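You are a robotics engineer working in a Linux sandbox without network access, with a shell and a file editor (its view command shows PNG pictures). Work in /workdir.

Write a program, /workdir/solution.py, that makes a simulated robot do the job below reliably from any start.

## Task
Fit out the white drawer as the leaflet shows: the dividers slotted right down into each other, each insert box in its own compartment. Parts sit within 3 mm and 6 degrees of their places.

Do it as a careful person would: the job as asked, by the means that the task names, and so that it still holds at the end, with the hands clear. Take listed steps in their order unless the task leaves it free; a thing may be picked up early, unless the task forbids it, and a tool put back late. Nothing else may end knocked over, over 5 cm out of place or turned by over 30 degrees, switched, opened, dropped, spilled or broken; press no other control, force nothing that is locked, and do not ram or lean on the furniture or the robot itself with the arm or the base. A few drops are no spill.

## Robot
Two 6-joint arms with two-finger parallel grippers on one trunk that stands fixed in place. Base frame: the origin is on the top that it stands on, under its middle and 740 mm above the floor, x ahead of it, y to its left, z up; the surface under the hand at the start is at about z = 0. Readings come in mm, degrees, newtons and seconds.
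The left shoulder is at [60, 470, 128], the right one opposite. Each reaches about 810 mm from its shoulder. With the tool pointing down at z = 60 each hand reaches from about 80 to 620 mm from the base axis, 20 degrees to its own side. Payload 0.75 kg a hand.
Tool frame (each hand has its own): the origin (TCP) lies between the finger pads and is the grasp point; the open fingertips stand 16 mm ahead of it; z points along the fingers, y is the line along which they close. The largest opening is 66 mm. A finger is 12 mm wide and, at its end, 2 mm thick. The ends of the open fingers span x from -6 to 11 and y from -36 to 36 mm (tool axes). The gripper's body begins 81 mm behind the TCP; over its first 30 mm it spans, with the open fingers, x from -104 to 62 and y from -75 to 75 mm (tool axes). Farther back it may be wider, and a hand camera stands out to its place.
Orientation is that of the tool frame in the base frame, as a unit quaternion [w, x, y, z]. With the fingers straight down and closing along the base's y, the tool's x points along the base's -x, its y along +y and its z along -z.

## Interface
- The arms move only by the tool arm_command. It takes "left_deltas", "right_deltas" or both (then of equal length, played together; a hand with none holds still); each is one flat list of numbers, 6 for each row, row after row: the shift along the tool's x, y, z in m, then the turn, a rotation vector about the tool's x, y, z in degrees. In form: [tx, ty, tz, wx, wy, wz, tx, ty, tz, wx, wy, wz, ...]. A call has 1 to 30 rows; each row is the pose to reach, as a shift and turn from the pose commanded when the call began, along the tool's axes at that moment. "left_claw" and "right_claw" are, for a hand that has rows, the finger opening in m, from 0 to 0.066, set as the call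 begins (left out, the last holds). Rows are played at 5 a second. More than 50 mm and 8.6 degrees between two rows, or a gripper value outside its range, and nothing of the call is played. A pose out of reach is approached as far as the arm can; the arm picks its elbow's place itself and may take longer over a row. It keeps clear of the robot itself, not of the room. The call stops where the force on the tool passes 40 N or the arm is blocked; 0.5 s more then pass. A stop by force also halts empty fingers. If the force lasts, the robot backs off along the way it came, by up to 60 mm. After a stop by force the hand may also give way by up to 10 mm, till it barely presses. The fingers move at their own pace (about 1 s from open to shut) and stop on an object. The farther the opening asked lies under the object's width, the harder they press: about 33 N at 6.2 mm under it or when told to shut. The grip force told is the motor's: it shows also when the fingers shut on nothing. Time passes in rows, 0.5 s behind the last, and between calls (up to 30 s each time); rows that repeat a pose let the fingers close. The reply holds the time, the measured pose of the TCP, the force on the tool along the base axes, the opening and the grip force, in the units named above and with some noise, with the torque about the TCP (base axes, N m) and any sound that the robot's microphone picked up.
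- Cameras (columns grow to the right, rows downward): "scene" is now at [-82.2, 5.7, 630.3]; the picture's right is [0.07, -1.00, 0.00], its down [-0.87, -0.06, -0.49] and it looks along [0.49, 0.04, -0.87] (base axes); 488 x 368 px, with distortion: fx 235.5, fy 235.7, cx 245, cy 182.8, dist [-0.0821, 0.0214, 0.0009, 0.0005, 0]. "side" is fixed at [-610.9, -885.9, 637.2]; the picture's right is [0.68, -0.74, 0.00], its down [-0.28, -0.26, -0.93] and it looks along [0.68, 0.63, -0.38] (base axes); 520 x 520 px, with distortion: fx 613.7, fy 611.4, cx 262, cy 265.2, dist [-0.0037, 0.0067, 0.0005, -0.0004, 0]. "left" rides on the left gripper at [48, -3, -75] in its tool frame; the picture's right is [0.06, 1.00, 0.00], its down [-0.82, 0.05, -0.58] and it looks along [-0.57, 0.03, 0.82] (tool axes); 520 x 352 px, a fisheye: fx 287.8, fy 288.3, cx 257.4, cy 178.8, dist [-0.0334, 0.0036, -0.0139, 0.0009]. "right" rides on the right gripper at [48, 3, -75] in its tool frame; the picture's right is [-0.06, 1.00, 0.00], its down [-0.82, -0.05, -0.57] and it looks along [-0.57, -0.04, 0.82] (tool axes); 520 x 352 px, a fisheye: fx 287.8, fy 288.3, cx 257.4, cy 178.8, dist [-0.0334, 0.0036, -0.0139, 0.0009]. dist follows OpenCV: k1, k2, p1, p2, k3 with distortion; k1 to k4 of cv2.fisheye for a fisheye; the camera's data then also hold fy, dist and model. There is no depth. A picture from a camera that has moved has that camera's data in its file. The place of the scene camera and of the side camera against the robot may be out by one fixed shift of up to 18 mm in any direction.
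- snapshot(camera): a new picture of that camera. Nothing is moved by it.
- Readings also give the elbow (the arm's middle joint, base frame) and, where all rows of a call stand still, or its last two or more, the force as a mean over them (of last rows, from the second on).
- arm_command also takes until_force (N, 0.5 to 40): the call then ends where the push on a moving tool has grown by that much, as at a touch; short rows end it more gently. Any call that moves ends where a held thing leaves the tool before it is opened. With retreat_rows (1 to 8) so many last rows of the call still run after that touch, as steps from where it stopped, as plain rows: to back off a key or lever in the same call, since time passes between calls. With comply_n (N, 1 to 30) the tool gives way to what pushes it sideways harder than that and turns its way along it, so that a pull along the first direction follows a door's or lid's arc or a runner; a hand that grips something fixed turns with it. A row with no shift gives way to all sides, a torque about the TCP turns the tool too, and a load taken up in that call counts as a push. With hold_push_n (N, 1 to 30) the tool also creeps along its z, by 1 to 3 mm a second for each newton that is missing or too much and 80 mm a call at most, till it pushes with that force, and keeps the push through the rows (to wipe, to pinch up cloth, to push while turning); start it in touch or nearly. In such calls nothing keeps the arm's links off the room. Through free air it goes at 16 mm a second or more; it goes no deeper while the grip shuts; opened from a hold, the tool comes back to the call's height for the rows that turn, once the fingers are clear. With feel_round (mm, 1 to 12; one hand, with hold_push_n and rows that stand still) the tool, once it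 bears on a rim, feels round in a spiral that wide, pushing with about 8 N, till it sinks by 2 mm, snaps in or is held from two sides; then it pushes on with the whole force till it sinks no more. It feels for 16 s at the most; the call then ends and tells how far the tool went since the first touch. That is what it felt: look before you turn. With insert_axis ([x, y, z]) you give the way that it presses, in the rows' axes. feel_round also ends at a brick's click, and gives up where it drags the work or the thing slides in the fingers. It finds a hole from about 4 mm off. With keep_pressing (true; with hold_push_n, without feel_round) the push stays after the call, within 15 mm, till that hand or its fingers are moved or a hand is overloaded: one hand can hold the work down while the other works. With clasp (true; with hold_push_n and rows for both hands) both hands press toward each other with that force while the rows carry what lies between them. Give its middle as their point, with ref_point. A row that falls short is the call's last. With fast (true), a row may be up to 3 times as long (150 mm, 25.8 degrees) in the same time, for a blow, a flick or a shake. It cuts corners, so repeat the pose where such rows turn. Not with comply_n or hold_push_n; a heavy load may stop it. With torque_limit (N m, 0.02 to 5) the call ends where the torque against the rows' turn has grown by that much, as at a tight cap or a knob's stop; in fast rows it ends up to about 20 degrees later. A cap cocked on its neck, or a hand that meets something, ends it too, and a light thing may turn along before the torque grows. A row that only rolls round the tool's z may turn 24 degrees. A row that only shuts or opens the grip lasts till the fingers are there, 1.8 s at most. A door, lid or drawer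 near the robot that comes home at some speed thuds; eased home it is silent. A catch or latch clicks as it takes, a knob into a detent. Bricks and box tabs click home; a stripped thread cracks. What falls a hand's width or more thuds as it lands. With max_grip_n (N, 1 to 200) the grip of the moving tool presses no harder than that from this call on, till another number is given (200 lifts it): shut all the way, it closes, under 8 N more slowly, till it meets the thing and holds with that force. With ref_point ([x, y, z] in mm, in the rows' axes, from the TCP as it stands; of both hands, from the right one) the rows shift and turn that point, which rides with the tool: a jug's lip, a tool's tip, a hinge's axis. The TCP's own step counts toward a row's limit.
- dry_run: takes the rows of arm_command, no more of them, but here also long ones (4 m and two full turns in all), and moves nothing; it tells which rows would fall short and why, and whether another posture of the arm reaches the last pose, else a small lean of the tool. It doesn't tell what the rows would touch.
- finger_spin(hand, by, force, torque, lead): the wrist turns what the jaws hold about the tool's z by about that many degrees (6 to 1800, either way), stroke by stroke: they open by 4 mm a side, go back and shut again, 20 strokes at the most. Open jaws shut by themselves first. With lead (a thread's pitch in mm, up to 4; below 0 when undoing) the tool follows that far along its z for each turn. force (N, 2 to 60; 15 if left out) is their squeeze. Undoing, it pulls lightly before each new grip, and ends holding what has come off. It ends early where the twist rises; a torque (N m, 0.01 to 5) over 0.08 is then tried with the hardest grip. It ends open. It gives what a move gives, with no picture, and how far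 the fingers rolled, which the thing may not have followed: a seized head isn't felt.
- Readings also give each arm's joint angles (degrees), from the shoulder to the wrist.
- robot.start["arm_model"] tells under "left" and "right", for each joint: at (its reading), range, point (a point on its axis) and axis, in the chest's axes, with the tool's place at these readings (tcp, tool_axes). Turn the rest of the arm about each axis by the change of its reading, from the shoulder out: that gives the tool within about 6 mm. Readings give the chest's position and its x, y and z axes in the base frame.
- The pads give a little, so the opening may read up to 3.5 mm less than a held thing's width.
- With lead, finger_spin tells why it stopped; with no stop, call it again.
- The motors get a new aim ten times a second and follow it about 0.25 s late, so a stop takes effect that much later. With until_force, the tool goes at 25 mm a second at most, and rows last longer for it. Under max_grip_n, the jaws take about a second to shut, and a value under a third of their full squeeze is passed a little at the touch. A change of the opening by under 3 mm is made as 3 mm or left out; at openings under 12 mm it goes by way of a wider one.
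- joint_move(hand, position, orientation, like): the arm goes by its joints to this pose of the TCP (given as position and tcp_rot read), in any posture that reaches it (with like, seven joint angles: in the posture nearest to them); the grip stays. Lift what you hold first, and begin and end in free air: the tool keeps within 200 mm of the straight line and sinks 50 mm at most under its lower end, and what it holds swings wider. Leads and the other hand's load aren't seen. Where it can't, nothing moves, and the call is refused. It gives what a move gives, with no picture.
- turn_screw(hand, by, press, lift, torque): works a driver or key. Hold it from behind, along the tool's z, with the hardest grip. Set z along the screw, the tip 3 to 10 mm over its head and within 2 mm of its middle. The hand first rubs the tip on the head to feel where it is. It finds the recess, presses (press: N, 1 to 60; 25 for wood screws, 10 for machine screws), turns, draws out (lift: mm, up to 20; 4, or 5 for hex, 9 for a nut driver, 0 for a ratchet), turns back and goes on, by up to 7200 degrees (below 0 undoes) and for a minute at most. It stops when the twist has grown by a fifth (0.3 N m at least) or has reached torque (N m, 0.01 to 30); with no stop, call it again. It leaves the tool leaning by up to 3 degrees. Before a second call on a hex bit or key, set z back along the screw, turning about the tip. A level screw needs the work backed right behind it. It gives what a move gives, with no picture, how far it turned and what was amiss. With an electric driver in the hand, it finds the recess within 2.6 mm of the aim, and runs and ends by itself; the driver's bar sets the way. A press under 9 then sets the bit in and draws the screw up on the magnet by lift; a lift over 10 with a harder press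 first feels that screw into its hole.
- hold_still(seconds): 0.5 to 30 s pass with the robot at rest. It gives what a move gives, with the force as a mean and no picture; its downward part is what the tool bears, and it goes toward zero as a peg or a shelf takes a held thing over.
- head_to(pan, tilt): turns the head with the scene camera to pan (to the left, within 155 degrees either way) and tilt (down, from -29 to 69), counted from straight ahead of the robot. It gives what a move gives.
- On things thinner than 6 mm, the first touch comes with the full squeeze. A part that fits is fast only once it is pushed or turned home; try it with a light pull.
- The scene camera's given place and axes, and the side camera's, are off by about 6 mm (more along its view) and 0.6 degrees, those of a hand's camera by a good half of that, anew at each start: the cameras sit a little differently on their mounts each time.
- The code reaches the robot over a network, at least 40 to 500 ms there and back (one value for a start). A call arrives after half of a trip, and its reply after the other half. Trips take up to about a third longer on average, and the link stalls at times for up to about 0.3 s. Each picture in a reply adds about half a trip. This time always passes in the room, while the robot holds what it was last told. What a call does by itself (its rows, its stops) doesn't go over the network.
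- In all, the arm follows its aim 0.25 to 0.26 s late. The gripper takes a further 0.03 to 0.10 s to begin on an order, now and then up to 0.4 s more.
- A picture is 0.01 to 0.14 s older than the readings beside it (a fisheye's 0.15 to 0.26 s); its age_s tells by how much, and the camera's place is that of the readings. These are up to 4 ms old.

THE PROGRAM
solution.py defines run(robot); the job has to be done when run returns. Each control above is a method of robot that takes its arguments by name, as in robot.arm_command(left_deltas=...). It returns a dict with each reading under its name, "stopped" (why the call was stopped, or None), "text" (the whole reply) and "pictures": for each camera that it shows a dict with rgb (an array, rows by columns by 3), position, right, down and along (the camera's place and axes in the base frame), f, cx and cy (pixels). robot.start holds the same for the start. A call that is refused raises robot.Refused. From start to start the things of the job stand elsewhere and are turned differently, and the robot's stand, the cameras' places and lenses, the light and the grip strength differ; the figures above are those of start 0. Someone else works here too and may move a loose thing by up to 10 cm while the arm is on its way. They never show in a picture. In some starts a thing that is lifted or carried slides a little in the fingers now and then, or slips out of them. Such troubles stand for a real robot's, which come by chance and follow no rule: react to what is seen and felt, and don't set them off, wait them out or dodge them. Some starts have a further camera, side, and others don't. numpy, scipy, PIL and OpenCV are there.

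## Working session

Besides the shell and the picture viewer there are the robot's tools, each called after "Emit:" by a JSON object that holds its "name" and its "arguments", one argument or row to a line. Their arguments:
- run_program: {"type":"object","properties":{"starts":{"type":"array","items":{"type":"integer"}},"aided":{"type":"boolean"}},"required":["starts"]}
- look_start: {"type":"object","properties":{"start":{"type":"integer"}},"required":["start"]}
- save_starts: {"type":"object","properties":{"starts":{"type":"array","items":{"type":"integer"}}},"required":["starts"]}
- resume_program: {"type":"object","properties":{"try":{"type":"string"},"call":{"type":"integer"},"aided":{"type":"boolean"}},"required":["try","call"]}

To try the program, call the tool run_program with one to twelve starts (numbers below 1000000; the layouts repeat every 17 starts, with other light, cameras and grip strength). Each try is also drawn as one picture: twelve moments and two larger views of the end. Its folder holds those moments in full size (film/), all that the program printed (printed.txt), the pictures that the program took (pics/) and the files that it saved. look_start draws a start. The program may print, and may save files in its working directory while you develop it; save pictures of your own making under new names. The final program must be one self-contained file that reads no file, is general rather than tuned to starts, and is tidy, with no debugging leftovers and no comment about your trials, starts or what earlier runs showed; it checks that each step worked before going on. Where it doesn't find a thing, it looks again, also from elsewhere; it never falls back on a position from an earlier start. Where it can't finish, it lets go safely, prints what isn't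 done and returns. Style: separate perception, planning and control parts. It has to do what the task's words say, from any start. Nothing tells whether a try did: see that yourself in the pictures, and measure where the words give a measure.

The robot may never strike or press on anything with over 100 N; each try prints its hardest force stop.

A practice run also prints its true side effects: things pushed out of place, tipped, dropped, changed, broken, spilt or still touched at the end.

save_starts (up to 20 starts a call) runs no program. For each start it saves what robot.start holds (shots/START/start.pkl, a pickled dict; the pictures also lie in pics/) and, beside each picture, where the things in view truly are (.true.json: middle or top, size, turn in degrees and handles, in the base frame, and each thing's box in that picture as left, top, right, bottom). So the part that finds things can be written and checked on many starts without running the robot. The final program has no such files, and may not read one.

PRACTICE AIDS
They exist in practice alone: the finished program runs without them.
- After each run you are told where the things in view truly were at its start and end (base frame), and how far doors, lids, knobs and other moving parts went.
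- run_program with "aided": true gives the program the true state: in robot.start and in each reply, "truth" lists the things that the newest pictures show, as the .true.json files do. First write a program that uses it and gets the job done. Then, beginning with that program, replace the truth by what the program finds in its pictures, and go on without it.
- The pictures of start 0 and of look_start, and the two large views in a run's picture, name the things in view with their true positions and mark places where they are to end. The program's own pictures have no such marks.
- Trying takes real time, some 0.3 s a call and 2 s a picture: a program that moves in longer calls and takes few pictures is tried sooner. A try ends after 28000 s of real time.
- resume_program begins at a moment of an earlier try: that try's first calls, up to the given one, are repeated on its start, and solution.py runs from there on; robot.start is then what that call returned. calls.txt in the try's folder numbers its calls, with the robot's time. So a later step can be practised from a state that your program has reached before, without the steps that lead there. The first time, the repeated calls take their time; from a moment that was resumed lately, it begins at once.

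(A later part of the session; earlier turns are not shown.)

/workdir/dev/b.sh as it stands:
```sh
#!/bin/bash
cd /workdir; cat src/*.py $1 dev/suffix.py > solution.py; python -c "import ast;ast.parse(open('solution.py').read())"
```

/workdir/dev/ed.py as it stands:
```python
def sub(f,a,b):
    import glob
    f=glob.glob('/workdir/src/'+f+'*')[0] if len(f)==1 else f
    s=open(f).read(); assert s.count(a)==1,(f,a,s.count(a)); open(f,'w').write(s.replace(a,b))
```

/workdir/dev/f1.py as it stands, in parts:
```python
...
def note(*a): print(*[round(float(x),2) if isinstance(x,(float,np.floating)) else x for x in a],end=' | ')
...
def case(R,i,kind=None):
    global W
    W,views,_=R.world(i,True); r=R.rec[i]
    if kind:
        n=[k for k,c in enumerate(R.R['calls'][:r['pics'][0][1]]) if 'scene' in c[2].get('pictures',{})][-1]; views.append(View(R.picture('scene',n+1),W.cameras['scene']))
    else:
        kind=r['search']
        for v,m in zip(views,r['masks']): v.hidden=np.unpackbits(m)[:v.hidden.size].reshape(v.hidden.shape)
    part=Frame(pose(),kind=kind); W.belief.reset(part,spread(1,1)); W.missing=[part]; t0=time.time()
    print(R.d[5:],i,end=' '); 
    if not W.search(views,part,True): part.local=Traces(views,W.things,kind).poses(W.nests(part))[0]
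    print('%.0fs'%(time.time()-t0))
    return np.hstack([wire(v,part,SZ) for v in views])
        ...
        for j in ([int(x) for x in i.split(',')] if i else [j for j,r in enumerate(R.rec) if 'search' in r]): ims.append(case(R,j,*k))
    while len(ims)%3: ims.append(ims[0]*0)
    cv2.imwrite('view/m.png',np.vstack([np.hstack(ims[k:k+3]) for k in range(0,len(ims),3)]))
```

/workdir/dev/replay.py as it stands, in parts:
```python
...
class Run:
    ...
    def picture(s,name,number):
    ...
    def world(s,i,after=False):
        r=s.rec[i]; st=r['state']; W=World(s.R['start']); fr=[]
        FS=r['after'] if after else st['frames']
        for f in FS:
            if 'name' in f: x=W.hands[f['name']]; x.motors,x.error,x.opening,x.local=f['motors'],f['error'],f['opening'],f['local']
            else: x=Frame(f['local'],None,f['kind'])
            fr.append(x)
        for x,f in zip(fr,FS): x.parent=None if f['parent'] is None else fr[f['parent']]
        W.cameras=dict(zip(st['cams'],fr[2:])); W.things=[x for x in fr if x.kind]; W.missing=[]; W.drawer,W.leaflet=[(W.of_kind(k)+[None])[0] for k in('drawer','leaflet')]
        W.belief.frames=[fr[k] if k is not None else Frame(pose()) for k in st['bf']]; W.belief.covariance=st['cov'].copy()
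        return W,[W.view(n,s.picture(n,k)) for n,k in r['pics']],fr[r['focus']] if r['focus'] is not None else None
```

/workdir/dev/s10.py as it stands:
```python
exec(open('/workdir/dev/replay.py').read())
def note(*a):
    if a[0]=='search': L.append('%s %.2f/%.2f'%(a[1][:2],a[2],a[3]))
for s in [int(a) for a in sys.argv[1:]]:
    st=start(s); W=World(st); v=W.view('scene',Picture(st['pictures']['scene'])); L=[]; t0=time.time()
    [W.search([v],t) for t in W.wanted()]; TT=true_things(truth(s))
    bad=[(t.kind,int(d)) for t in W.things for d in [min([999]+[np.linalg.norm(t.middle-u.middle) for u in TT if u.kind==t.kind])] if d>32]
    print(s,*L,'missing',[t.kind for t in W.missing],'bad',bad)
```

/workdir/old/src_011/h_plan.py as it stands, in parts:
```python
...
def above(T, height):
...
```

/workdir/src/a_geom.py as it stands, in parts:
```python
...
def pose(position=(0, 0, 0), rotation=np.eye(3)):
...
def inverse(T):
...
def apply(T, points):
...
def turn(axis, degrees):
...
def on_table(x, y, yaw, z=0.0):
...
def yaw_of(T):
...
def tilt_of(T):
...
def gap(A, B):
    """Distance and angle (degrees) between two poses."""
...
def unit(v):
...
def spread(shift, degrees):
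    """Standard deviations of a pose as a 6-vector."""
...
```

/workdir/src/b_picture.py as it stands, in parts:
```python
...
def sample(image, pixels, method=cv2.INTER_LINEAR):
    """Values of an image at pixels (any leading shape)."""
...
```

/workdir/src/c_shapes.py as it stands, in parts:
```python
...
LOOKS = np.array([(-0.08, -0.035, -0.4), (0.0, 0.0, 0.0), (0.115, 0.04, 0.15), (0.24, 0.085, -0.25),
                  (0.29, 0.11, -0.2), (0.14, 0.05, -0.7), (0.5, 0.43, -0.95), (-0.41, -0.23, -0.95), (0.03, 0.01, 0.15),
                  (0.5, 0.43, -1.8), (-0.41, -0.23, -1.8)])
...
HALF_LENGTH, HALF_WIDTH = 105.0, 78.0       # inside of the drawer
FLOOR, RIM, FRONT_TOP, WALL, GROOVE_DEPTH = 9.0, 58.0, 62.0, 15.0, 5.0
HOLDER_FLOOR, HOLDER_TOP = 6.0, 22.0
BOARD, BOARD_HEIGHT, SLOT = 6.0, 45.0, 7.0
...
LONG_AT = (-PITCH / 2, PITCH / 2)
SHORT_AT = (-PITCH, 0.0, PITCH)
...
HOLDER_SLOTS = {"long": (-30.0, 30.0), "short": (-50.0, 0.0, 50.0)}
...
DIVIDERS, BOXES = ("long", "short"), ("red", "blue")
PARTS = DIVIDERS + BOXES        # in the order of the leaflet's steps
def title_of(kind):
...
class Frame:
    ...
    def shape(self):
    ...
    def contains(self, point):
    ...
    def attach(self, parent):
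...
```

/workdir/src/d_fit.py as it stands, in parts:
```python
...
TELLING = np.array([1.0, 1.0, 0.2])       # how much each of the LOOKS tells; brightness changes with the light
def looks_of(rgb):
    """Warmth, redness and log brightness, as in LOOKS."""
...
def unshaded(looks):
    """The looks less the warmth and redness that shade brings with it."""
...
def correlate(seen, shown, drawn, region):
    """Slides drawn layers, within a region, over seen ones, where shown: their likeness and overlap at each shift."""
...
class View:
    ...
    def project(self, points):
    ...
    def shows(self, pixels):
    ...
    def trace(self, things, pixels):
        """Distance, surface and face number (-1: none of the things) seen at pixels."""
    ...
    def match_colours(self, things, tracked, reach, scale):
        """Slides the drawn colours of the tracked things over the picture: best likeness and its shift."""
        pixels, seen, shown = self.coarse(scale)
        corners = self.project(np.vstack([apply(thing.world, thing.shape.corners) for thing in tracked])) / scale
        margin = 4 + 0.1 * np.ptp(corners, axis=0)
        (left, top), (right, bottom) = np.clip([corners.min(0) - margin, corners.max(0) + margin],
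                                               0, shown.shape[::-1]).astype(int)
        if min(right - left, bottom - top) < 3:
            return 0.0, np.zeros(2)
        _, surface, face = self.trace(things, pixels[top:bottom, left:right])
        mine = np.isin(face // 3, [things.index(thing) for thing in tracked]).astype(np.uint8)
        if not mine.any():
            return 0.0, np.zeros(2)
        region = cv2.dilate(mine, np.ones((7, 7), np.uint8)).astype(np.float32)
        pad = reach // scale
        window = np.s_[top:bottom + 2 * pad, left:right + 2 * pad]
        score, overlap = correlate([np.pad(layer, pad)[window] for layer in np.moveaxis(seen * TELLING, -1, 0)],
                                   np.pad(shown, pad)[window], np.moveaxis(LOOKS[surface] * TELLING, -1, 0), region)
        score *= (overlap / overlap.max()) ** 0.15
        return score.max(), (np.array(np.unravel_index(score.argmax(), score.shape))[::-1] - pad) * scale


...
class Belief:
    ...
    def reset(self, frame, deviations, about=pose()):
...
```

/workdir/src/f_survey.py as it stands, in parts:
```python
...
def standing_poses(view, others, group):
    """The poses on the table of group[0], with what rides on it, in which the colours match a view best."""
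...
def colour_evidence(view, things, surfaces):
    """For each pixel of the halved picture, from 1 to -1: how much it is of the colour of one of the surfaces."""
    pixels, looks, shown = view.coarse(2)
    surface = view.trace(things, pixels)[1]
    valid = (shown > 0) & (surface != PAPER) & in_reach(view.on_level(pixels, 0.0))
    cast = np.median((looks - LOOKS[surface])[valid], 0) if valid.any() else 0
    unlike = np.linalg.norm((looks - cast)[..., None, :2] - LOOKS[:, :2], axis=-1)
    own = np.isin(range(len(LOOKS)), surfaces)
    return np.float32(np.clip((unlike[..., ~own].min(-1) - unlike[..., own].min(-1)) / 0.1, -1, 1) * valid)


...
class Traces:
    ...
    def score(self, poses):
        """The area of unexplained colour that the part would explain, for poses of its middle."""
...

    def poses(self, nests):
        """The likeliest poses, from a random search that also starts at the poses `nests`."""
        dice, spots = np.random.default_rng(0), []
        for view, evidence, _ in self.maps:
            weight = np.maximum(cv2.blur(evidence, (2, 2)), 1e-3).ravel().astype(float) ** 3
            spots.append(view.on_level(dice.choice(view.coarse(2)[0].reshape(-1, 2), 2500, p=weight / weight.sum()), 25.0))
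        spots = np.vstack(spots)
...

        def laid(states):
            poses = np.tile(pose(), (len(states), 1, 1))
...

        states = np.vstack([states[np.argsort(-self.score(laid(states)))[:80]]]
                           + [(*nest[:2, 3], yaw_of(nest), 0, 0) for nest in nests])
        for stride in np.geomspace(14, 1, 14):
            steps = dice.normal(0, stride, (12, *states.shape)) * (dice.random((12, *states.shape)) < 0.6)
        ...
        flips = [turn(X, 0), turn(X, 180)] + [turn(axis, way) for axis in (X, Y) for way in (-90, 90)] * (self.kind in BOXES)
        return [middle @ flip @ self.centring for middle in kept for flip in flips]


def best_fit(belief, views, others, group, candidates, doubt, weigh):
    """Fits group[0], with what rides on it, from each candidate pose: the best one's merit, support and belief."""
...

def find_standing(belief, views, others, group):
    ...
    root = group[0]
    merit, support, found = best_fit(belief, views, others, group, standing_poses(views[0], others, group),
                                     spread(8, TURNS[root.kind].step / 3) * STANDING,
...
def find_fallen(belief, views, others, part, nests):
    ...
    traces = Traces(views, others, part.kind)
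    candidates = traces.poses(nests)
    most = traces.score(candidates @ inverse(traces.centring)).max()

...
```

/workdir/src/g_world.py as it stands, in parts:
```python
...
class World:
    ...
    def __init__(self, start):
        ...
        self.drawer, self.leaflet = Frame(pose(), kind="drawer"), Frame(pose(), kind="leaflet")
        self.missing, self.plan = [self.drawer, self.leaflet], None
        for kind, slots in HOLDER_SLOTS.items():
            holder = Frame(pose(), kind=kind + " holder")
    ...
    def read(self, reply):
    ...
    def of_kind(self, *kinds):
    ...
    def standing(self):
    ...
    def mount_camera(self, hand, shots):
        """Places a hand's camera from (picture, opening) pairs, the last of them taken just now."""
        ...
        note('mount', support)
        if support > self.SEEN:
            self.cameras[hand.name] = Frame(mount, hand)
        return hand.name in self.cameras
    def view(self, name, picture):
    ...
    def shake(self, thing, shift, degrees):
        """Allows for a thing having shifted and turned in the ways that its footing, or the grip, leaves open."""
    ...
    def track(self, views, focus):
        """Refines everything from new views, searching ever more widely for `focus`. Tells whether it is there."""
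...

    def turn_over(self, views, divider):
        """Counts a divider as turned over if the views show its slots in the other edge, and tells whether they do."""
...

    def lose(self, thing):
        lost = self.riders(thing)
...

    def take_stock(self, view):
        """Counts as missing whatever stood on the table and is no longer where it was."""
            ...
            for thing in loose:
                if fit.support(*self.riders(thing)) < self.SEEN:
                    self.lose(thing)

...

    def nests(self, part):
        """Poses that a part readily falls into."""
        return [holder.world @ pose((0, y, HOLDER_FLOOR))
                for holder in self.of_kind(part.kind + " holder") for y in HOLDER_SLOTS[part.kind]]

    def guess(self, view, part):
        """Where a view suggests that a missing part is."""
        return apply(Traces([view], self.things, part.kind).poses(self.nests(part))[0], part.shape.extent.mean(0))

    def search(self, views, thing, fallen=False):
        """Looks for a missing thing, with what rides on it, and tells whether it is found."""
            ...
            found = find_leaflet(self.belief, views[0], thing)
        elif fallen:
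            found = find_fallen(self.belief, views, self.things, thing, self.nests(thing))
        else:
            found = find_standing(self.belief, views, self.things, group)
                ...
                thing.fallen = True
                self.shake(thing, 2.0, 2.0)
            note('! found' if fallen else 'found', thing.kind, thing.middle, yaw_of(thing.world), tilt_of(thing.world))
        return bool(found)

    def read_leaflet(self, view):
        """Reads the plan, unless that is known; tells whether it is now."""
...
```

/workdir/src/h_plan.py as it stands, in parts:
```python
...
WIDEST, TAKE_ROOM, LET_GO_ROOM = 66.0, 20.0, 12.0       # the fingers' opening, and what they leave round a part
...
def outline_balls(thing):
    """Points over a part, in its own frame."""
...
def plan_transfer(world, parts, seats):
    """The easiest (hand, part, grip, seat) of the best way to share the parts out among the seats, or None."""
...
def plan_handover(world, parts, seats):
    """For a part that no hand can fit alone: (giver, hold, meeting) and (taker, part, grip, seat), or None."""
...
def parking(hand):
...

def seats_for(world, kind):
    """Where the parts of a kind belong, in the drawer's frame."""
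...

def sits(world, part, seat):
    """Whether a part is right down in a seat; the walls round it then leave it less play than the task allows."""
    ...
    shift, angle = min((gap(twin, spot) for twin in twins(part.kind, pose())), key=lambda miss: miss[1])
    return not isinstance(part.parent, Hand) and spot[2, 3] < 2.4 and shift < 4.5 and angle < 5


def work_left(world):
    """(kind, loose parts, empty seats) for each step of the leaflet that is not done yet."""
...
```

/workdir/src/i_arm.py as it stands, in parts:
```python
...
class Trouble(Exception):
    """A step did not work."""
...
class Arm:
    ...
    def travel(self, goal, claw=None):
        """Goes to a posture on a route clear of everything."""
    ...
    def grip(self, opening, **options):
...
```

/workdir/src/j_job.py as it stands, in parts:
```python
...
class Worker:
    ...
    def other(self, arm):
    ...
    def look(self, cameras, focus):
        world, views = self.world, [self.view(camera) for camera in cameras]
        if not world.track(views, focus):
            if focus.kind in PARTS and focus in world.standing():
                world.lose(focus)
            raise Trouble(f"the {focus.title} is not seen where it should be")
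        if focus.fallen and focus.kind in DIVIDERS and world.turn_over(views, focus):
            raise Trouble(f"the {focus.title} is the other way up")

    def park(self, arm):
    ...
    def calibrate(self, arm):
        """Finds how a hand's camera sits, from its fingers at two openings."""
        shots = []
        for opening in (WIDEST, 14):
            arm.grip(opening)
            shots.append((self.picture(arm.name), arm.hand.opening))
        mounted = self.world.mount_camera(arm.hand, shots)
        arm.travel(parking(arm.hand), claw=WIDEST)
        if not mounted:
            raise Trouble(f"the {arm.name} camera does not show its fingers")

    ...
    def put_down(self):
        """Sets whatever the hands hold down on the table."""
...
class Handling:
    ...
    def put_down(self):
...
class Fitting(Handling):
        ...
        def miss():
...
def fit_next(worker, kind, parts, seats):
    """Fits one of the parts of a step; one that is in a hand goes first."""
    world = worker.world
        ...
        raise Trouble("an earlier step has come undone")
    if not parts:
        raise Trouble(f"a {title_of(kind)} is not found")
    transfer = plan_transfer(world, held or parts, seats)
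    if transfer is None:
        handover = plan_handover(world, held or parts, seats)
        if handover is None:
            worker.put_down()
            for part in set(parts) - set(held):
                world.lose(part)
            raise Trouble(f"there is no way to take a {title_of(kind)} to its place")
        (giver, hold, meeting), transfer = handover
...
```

View /workdir/view/m.png

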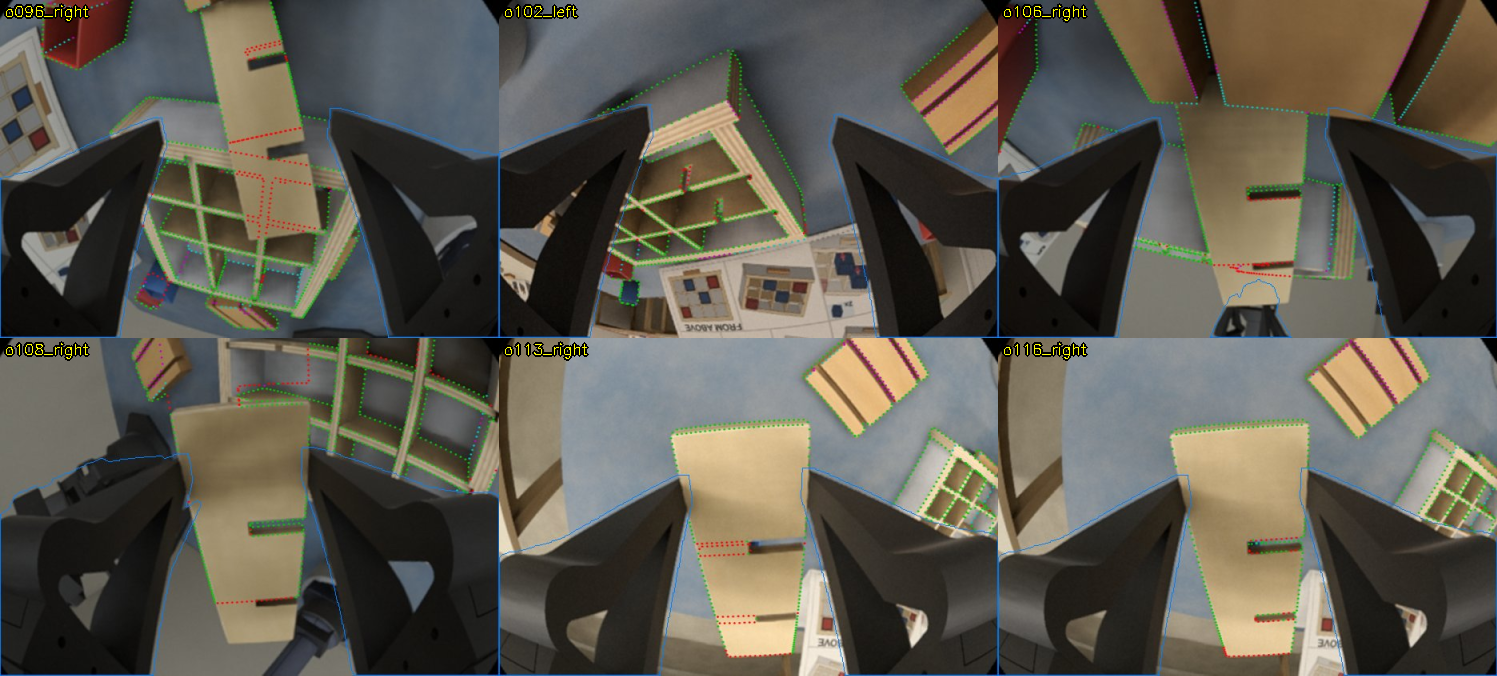

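```bash
cd /workdir && cat > /tmp/e.py <<'E'
exec(open('dev/ed.py').read())
sub('f','''def best_fit(''','''def misplaced_slots(view, things, divider):
    """The move, along or over, that brings a divider's slots to where a view of its face shows them; None if they are."""
    T = divider.world
    slots, depths = (SHORT_AT, (29, 34, 39)) if divider.kind == "long" else (LONG_AT, (6, 11, 16))
    eye = apply(inverse(T), view.camera.world[:3, 3])
    shifts = sorted(range(-60, 61, 2), key=abs)
    moves = [pose(X * shift) @ flip for flip in (pose(), above(turn(X, 180), BOARD_HEIGHT)) for shift in shifts]
    points = np.array([[[(x + aside, 0, z) for z in depths] for x in slots] for aside in (-9, 0, 9)])
    points = np.stack([apply(move, points) for move in moves], 1) + Y * np.sign(eye[1]) * BOARD / 2
    pixels = view.project(apply(T, points))
    shown = (view.shows(pixels) & (np.abs(unit(eye - points)[..., 1]) > 0.4)
             & (view.trace(things, pixels)[0] > np.linalg.norm(eye - points, axis=-1) - 5))
    before, slot, after = looks_of(sample(view.picture.rgb, pixels)) * TELLING
    contrast = np.linalg.norm(slot - (before + after) / 2, axis=-1) - 2 * np.linalg.norm(before - after, axis=-1)
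    contrast = np.sqrt(np.maximum(contrast * shown.all(0), 0).min(-1)).sum(-1)
    note('  slots', contrast[:5].max(), contrast.max(), contrast.argmax())
    return moves[contrast.argmax()] if contrast.max() > 1.3 * contrast[:5].max() + 0.2 else None


def best_fit(''')
sub('f','''        return [middle @ flip @ self.centring for middle in kept for flip in flips]
''','''        poses = [middle @ flip @ self.centring for middle in kept for flip in flips]
        return [T for T in poses if T[2, 2] > -0.8]         # a short fall does not stand it on its head
''')
sub('f',"best_fit(belief, views, others, group, standing_poses(views[0], others, group),","best_fit(belief, views, others, group, [root.local] + standing_poses(views[0], others, group),")
sub('f',"    candidates = traces.poses(nests)\n","    candidates = traces.poses() + nests\n")
sub('f','''    def poses(self, nests):
        """The likeliest poses, from a random search that also starts at the poses `nests`."""''','''    def poses(self):
        """The likeliest poses, from a random search."""''')
sub('f','''        states = np.vstack([states[np.argsort(-self.score(laid(states)))[:80]]]
                           + [(*nest[:2, 3], yaw_of(nest), 0, 0) for nest in nests])
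''','''        states = states[np.argsort(-self.score(laid(states)))[:80]]
''')
sub('f',"unlike = np.linalg.norm((looks - cast)[..., None, :2] - LOOKS[:, :2], axis=-1)","unlike = np.linalg.norm(unshaded((looks - cast)[..., None, :] - LOOKS)[..., :2], axis=-1)")
s=open('src/g_world.py').read()
a=s.index("    def turn_over("); b=s.index("    def lose(")
s=s[:a]+'''    def realign(self, view, part):
        """Sets a fallen divider right by its slots, and tells whether that was needed."""
        move = misplaced_slots(view, self.things, part) if part.fallen and part.kind in DIVIDERS else None
        if move is not None:
            part.local = part.local @ move
            self.belief.reset(part, spread(2, 2))
            self.track([view], part)
        return move is not None

'''+s[b:]
open('src/g_world.py','w').write(s)
sub('g',"< self.SEEN:\n                    self.lose","< (self.SEEN if thing.kind in PARTS else self.CLEARLY_SEEN):\n                    self.lose")
sub('g','''        """Poses that a part readily falls into."""
        return [holder.world @ pose((0, y, HOLDER_FLOOR))
                for holder in self.of_kind(part.kind + " holder") for y in HOLDER_SLOTS[part.kind]]
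''','''        """The free slots and seats that a part may have dropped into."""
        nests = [holder.world @ pose((0, y, HOLDER_FLOOR))
                 for holder in self.of_kind(part.kind + " holder") for y in HOLDER_SLOTS[part.kind]]
        nests += [drawer.world @ seat for drawer in self.of_kind("drawer") if self.plan for seat in self.seats(part.kind)]
        return [nest for nest in nests if all(gap(nest, other.world)[0] > 15 for other in self.of_kind(part.kind))]
''')
sub('g',".poses(self.nests(part))[0]",".poses()[0]")
sub('g','''    def nests(''','''    def seats(self, kind):
        """Where the parts of a kind belong, in the drawer's frame."""
        if kind in BOXES:
            return [pose((x, y, FLOOR)) for x, y in self.plan[kind]]
        return [pose((0, y, FLOOR)) for y in LONG_AT] if kind == "long" else [on_table(x, 0, 90, FLOOR) for x in SHORT_AT]

    def nests(''')
s=open('src/h_plan.py').read()
a=s.index("def seats_for("); b=s.index("def sits(")
s=(s[:a]+s[b:]).replace("seats_for(world, kind)","world.seats(kind)").replace("shift < 4.5","shift < 8")
open('src/h_plan.py','w').write(s)
sub('g','''                self.shake(thing, 2.0, 2.0)
''','''                self.realign(views[0], thing)
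                self.shake(thing, 2.0, 2.0)
''')
sub('j','''        if not world.track(views, focus):
            if focus.kind in PARTS and focus in world.standing():
                world.lose(focus)
            raise Trouble(f"the {focus.title} is not seen where it should be")
        if focus.fallen and focus.kind in DIVIDERS and world.turn_over(views, focus):
            raise Trouble(f"the {focus.title} is the other way up")
''','''        seen = world.track(views, focus)
        if world.realign(views[0], focus):
            raise Trouble(f"the {focus.title} lies otherwise than it seemed")
        if not seen:
            world.miss(focus)
            raise Trouble(f"the {focus.title} is not seen where it should be")
''')
sub('g','''    def take_stock(''','''    def miss(self, thing):
        """Notes that a thing was not seen. One in a holder or in the drawer is given up at the second time only."""
        if thing.parent is None or thing in self.doubtful:
            self.lose(thing)
        elif thing in self.standing():
            self.doubtful.add(thing)

    def take_stock(''')
sub('g',"        self.missing, self.plan = [self.drawer, self.leaflet], None\n","        self.missing, self.doubtful, self.plan = [self.drawer, self.leaflet], set(), None\n")
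E
python /tmp/e.py; sed -i 's/.poses(W.nests(part))/.poses()/' dev/f1.py; sed -i 's/W.missing=\[\]; W.drawer/W.missing=[]; W.plan={"red":[(-81,-54),(81,54)],"blue":[(27,-54),(-27,0)]}; W.drawer/' dev/replay.py; for d in runs/01[23]_* runs/017*; do n=$(grep -c "SEARCH" $d/log.txt); [ $n -gt 0 ] && echo $d $(grep "SEARCH" $d/log.txt | awk '{printf "%s%s,",$4,substr($5,1,1)}'); done
```

```text
runs/013_start15 35T,76T,83T,91T,98T,
runs/013_start22 8T,
runs/013_start34 21T,28T,84F,86T,91F,93T,98F,100T,
runs/013_start35 24T,53T,105F,107F,109F,111F,113F,115F,117F,119F,121T,125T,127T,129T,
runs/013_start40 22T,49T,57F,59F,61F,63T,
runs/013_start41 8T,88T,
runs/013_start42 8T,69T,80T,113T,115T,
runs/017_start116 43F,45F,47F,49F,51F,53F,55F,58F,60F,74F,76F,78T,
runs/017_start117 9T,
runs/017_start139 83T,87T,91T,95F,97F,99T,103T,107T,111T,115T,119T,
runs/017_start149 84T,88T,92T,96T,100T,104T,108T,112T,116F,118T,122T,
```

```bash
cd /workdir && cat > /tmp/e.py <<'E'
exec(open('dev/ed.py').read())
s=open('src/g_world.py').read()
a=s.index("    def miss("); b=s.index("    def take_stock(")
s=s[:a]+'''    def miss(self, thing):
        """Gives up a standing thing that is not seen. Of a divider in its holder, the holder is doubted first."""
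        if thing in self.standing():
            in_holder = thing.parent in self.of_kind(thing.kind + " holder")
            self.lose(thing.parent if in_holder and thing not in self.missed else thing)
            self.missed.add(thing)

'''+s[b:]
a=s.index("            if fallen:\n                thing.local = above"); b=s.index("            note('! found'")
s=s[:a]+"            if fallen:\n                self._settle(views[0], thing)\n"+s[b:]
open('src/g_world.py','w').write(s.replace("self.doubtful","self.missed"))
sub('g','''    def read_leaflet(''','''    def _settle(self, view, part):
        """Works out how, and in what, a part that has been found again rests."""
        part.local = above(part.local, max(0, -apply(part.local, part.shape.corners)[:, 2].min()))
        part.fallen = tilt_of(part.local) > 10
        self.realign(view, part)
        hosts = [thing for thing in self.of_kind("drawer", part.kind + " holder") if thing.contains(part.local[:3, 3])]
        part.attach(hosts[0] if hosts and not part.fallen else None)
        self.belief.reset(part, spread(2, 2))

    def read_leaflet(''')
sub('j','''    if not parts:
        raise Trouble(f"a {title_of(kind)} is not found")
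    transfer = plan_transfer(world, held or parts, seats)
    if transfer is None:
        handover = plan_handover(world, held or parts, seats)
        if handover is None:
            worker.put_down()
            for part in set(parts) - set(held):
                world.lose(part)
''','''    if len(parts) < len(seats):
        raise Trouble(f"a {title_of(kind)} is not found")
    parts = held or [part for part in parts if obstructs(world, part)] or parts
    transfer = plan_transfer(world, parts, seats)
    if transfer is None:
        handover = plan_handover(world, parts, seats)
        if handover is None:
            world.miss(parts[0])
            worker.put_down()
''')
sub('j','one that is in a hand goes first."""','one that is in a hand, or in the way, goes first."""')
sub('h','''def work_left(''','''def obstructs(world, part):
    """Whether a loose part lies in or over the drawer."""
    points = apply(inverse(world.drawer.world) @ part.world, outline_balls(part)[:, :3])
    return (np.abs(points[:, :2]) < (HALF_LENGTH + GROOVE_DEPTH, HALF_WIDTH)).all(1).any()


def work_left(''')
sub('j','''        """Finds how a hand's camera sits, from its fingers at two openings."""
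        shots = []
        for opening in (WIDEST, 14):
            arm.grip(opening)
            shots.append((self.picture(arm.name), arm.hand.opening))
        mounted = self.world.mount_camera(arm.hand, shots)
        arm.travel(parking(arm.hand), claw=WIDEST)
        if not mounted:
''','''        """Finds how a hand's camera sits, from its fingers at several openings and before two backgrounds."""
        def shot(opening):
            arm.grip(opening)
            return self.picture(arm.name), arm.hand.opening

        shots = [shot(50), shot(12)]
        self.park(arm)
        shots += [shot(28), shot(WIDEST)]
        if not self.world.mount_camera(arm.hand, shots):
''')
sub('g',"        if support > self.SEEN:\n            self.cameras","        if support > 0.4:\n            self.cameras")
E
python /tmp/e.py; grep -h mount runs/017*/log.txt | awk '{printf "%s ",$4}'; echo; sed -i 's/^SZ=110/SZ=85/; s/len(ims)%3/len(ims)%4/; s/k:k+3\]) for k in range(0,len(ims),3)/k:k+4]) for k in range(0,len(ims),4)/; s#.view/m.png.#os.environ.get("O","view/m.png")#' dev/f1.py
(O=view/a.png python dev/f1.py 013_start15:35,76,83 013_start22:8 013_start34:21,28,84,86 013_start35:24,53,105,107 > /tmp/a.txt & O=view/b.png python dev/f1.py 013_start40:22,49,57,63 013_start41:8,88 013_start42:8,69,80 017_start116:43,45 017_start117:9 > /tmp/b.txt; wait); cat /tmp/a.txt /tmp/b.txt; python dev/mont.py 1 1 view/a.png view/b.png
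```

```text
0.62 0.71 0.55 0.87 0.65 0.67 0.76 0.70 0.73 0.60 0.71 0.74 0.71 
013_start15 35 search short 0.87 0.97 1099.45 | ! found short [ 190.72 -277.72   28.37] 84.66 1.23 | 3s
013_start15 76 search short 0.86 0.96 1179.67 | ! found short [ 188.58 -278.6    28.46] 84.1 1.24 | 3s
013_start15 83 search short 0.85 0.95 1168.16 | ! found short [ 188.51 -278.55   28.39] 84.14 1.21 | 3s
013_start22 8 search long 0.73 0.99 5925.7 |   slots 0.76 0.76 0 | ! found long [288.16  18.23  10.73] 64.28 89.05 | 4s
013_start34 21 search long 0.89 0.97 1582.59 | ! found long [240.89 315.63  44.52] 114.77 0.42 | 4s
013_start34 28 search long 0.91 0.99 1708.4 | ! found long [240.99 315.94  44.48] 114.86 0.39 | 4s
013_start34 84 search short 0.6 0.92 2603.75 |   slots 1.02 1.02 0 | ! found short [ 213.15 -124.24   46.37] 109.63 78.77 | 4s
013_start34 86 search short 0.52 0.82 1809.86 |   slots 0.0 0.0 0 | ! found short [ 230.85 -182.28   24.89] 90.27 68.23 | 4s
013_start35 24 search long 0.8 0.96 5482.93 |   slots 1.42 1.42 0 | ! found long [309.13 219.5    3.82] 120.02 88.93 | 4s
013_start35 53 search short 0.5 0.85 1385.01 |   slots 0.0 0.0 0 | ! found short [298.77 -98.02  26.82] 84.53 57.94 | 4s
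013_start35 105 search short 0.46 0.92 535.52 |   slots 0.0 0.0 0 | ! found short [ 304.08 -100.17   44.67] 86.99 123.71 | 4s
013_start35 107 search short 0.0 0.0 702.3 | 7s
013_start40 22 search long 0.73 0.98 3927.44 |   slots 1.37 1.37 2 | ! found long [275.07 158.96  20.27] 140.76 88.22 | 4s
013_start40 49 search short 0.5 0.9 1848.0 |   slots 0.55 0.55 0 | ! found short [236.21 -53.84  62.16] 59.84 90.98 | 4s
013_start40 57 search short 0.46 0.96 2785.56 |   slots 0.7 0.7 2 | ! found short [280.32 -70.34  61.5 ] 60.48 86.68 | 4s
013_start40 63 search short 0.49 0.93 2455.22 |   slots 0.87 0.87 1 | ! found short [281.07 -70.41  61.65] 59.78 86.93 | 4s
013_start41 8 search long 0.67 0.98 944.97 |   slots 0.0 0.0 0 | ! found long [272.96 299.92  25.69] 110.74 88.12 | 4s
013_start41 88 search short 0.73 0.92 3999.6 |   slots 0.78 0.78 1 | ! found short [ 285.38 -308.74    3.41] 67.73 89.42 | 3s
013_start42 8 search long 0.71 0.97 2660.55 |   slots 0.39 0.39 3 | ! found long [327.32 324.43  23.62] 70.6 106.59 | 4s
013_start42 69 search short 0.86 0.97 1885.7 |   slots 0.74 0.74 0 | ! found short [279.08 -56.63  72.82] 95.51 12.6 | 3s
013_start42 80 search short 0.73 0.95 1667.0 |   slots 0.58 0.58 0 | ! found short [264.83  -6.81  67.32] 93.53 19.28 | 3s
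017_start116 43 search short 0.35 0.91 556.02 | 6s
017_start116 45 search short 0.43 0.96 1495.07 | ! found short [ 268.01 -100.73   30.18] -177.53 1.45 | 5s
017_start117 9 search long 0.9 0.97 1576.66 | ! found long [258.98 289.41  28.32] 108.22 0.09 | 4s
```

View /workdir/view/m.png

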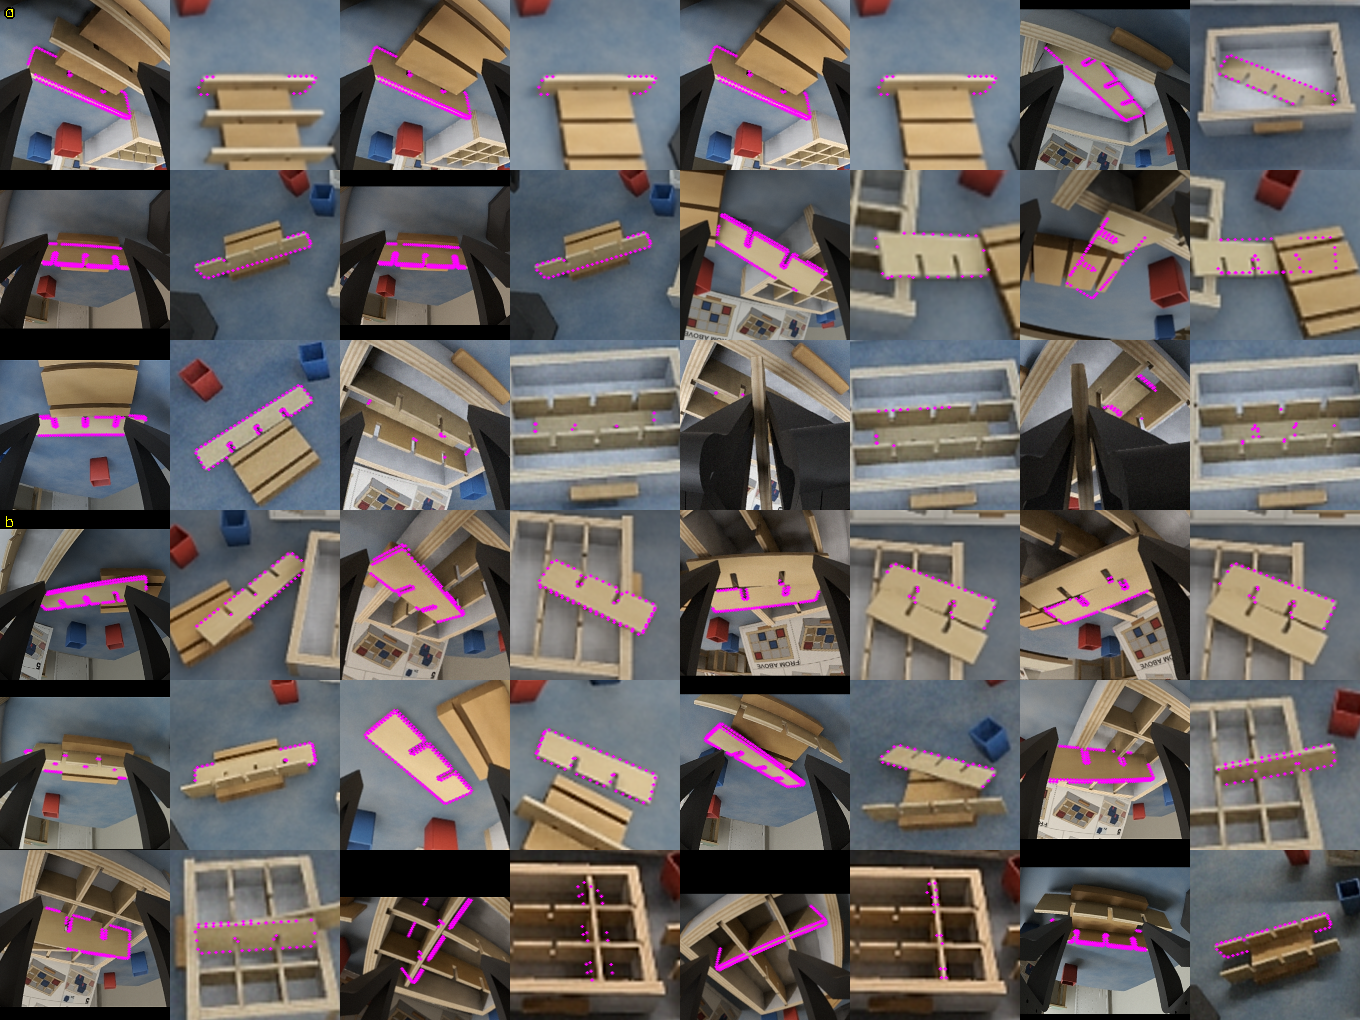

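```bash
cd /workdir && (python dev/s10.py 116 117 139 149 101 > /tmp/a.txt) ; python - <<'E'
exec(open('dev/ed.py').read())
sub('d','''        score, overlap = correlate([np.pad(layer, pad)[window] for layer in np.moveaxis(seen * TELLING, -1, 0)],
                                   np.pad(shown, pad)[window], np.moveaxis(LOOKS[surface] * TELLING, -1, 0), region)
''','''        seen, drawn = (np.moveaxis(unshaded(looks) * TELLING, -1, 0) for looks in (seen, LOOKS[surface]))
        score, overlap = correlate([np.pad(layer, pad)[window] for layer in seen], np.pad(shown, pad)[window], drawn, region)
''')
E
python dev/s10.py 116 117 139 149 101 > /tmp/b.txt & O=view/b.png python dev/f1.py 013_start40:49,57 013_start34:84,86 017_start116:43,45,47 017_start139:83 ; wait; cat /tmp/a.txt /tmp/b.txt
```

```text
013_start40 49 search short 0.6 0.9 1848.0 |   slots 0.55 0.55 0 | ! found short [236.21 -53.84  62.16] 59.84 90.98 | 4s
013_start40 57 search short 0.67 0.96 2785.56 |   slots 0.7 0.7 2 | ! found short [280.32 -70.34  61.5 ] 60.48 86.68 | 4s
013_start34 84 search short 0.72 0.92 2603.75 |   slots 1.02 1.02 0 | ! found short [ 213.15 -124.24   46.37] 109.63 78.77 | 3s
013_start34 86 search short 0.59 0.82 1809.86 |   slots 0.0 0.0 0 | ! found short [ 230.85 -182.28   24.89] 90.27 68.23 | 3s
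017_start116 43 search short 0.47 0.91 556.02 | ! found short [ 267.46 -101.16   31.43] 2.23 1.47 | 4s
017_start116 45 search short 0.5 0.96 1495.07 | ! found short [ 268.01 -100.73   30.18] -177.53 1.45 | 3s
017_start116 47 search short 0.45 0.88 778.75 | ! found short [ 267.56 -101.56   31.49] 2.2 1.8 | 3s
017_start139 83 search short 0.41 0.96 717.47 | ! found short [436.09 395.96  33.17] 0.7 3.7 | 3s
116 dr 0.54/0.96 le 0.47/0.00 lo 0.66/0.82 sh 0.79/0.96 re 0.83/0.96 bl 0.71/0.95 re 0.79/0.96 bl 0.65/0.88 missing [] bad []
117 dr 0.41/0.95 le 0.53/0.00 lo 0.83/0.97 sh 0.82/0.97 re 0.81/0.96 bl 0.53/0.81 re 0.79/0.96 bl 0.69/0.86 missing [] bad []
139 dr 0.58/0.99 le 0.59/0.00 lo 0.75/0.90 sh 0.83/0.98 re 0.82/0.97 bl 0.71/0.91 re 0.79/0.96 bl 0.64/0.90 missing [] bad []
149 dr 0.58/0.97 le 0.58/0.00 lo 0.78/0.94 sh 0.84/0.99 re 0.84/0.96 bl 0.75/0.96 re 0.69/0.93 bl 0.71/0.89 missing [] bad []
101 dr 0.83/0.99 le 0.42/0.00 lo 0.92/0.99 sh 0.89/0.99 re 0.86/0.96 bl 0.70/0.96 re 0.84/0.96 bl 0.61/0.77 missing ['leaflet'] bad []
116 dr 0.65/0.96 le 0.47/0.00 lo 0.69/0.82 sh 0.74/0.96 re 0.83/0.96 bl 0.80/0.95 re 0.78/0.96 bl 0.70/0.88 missing [] bad []
117 dr 0.57/0.95 le 0.53/0.00 lo 0.81/0.97 sh 0.78/0.97 re 0.77/0.96 bl 0.65/0.87 re 0.73/0.96 bl 0.56/0.81 missing [] bad []
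139 dr 0.64/0.99 le 0.59/0.00 lo 0.73/0.90 sh 0.78/0.98 re 0.78/0.97 bl 0.78/0.91 re 0.75/0.96 bl 0.67/0.90 missing [] bad []
149 dr 0.62/0.97 le 0.58/0.00 lo 0.78/0.95 sh 0.77/0.99 re 0.81/0.96 bl 0.82/0.97 re 0.67/0.93 bl 0.76/0.90 missing [] bad []
101 dr 0.85/0.99 le 0.42/0.00 lo 0.94/0.99 sh 0.88/0.99 re 0.83/0.96 bl 0.78/0.96 re 0.82/0.96 bl 0.63/0.77 missing ['leaflet'] bad []
```

```bash
cd /workdir && dev/b.sh && timeout 300 python dev/mock.py 2 11 2>&1 | tail -4
```

```text
The drawer is fitted out.
2 t 503 calls 155 real 5 lookouts +++++++++
The drawer is fitted out.
11 t 496 calls 154 real 4 lookouts +++++++++
```

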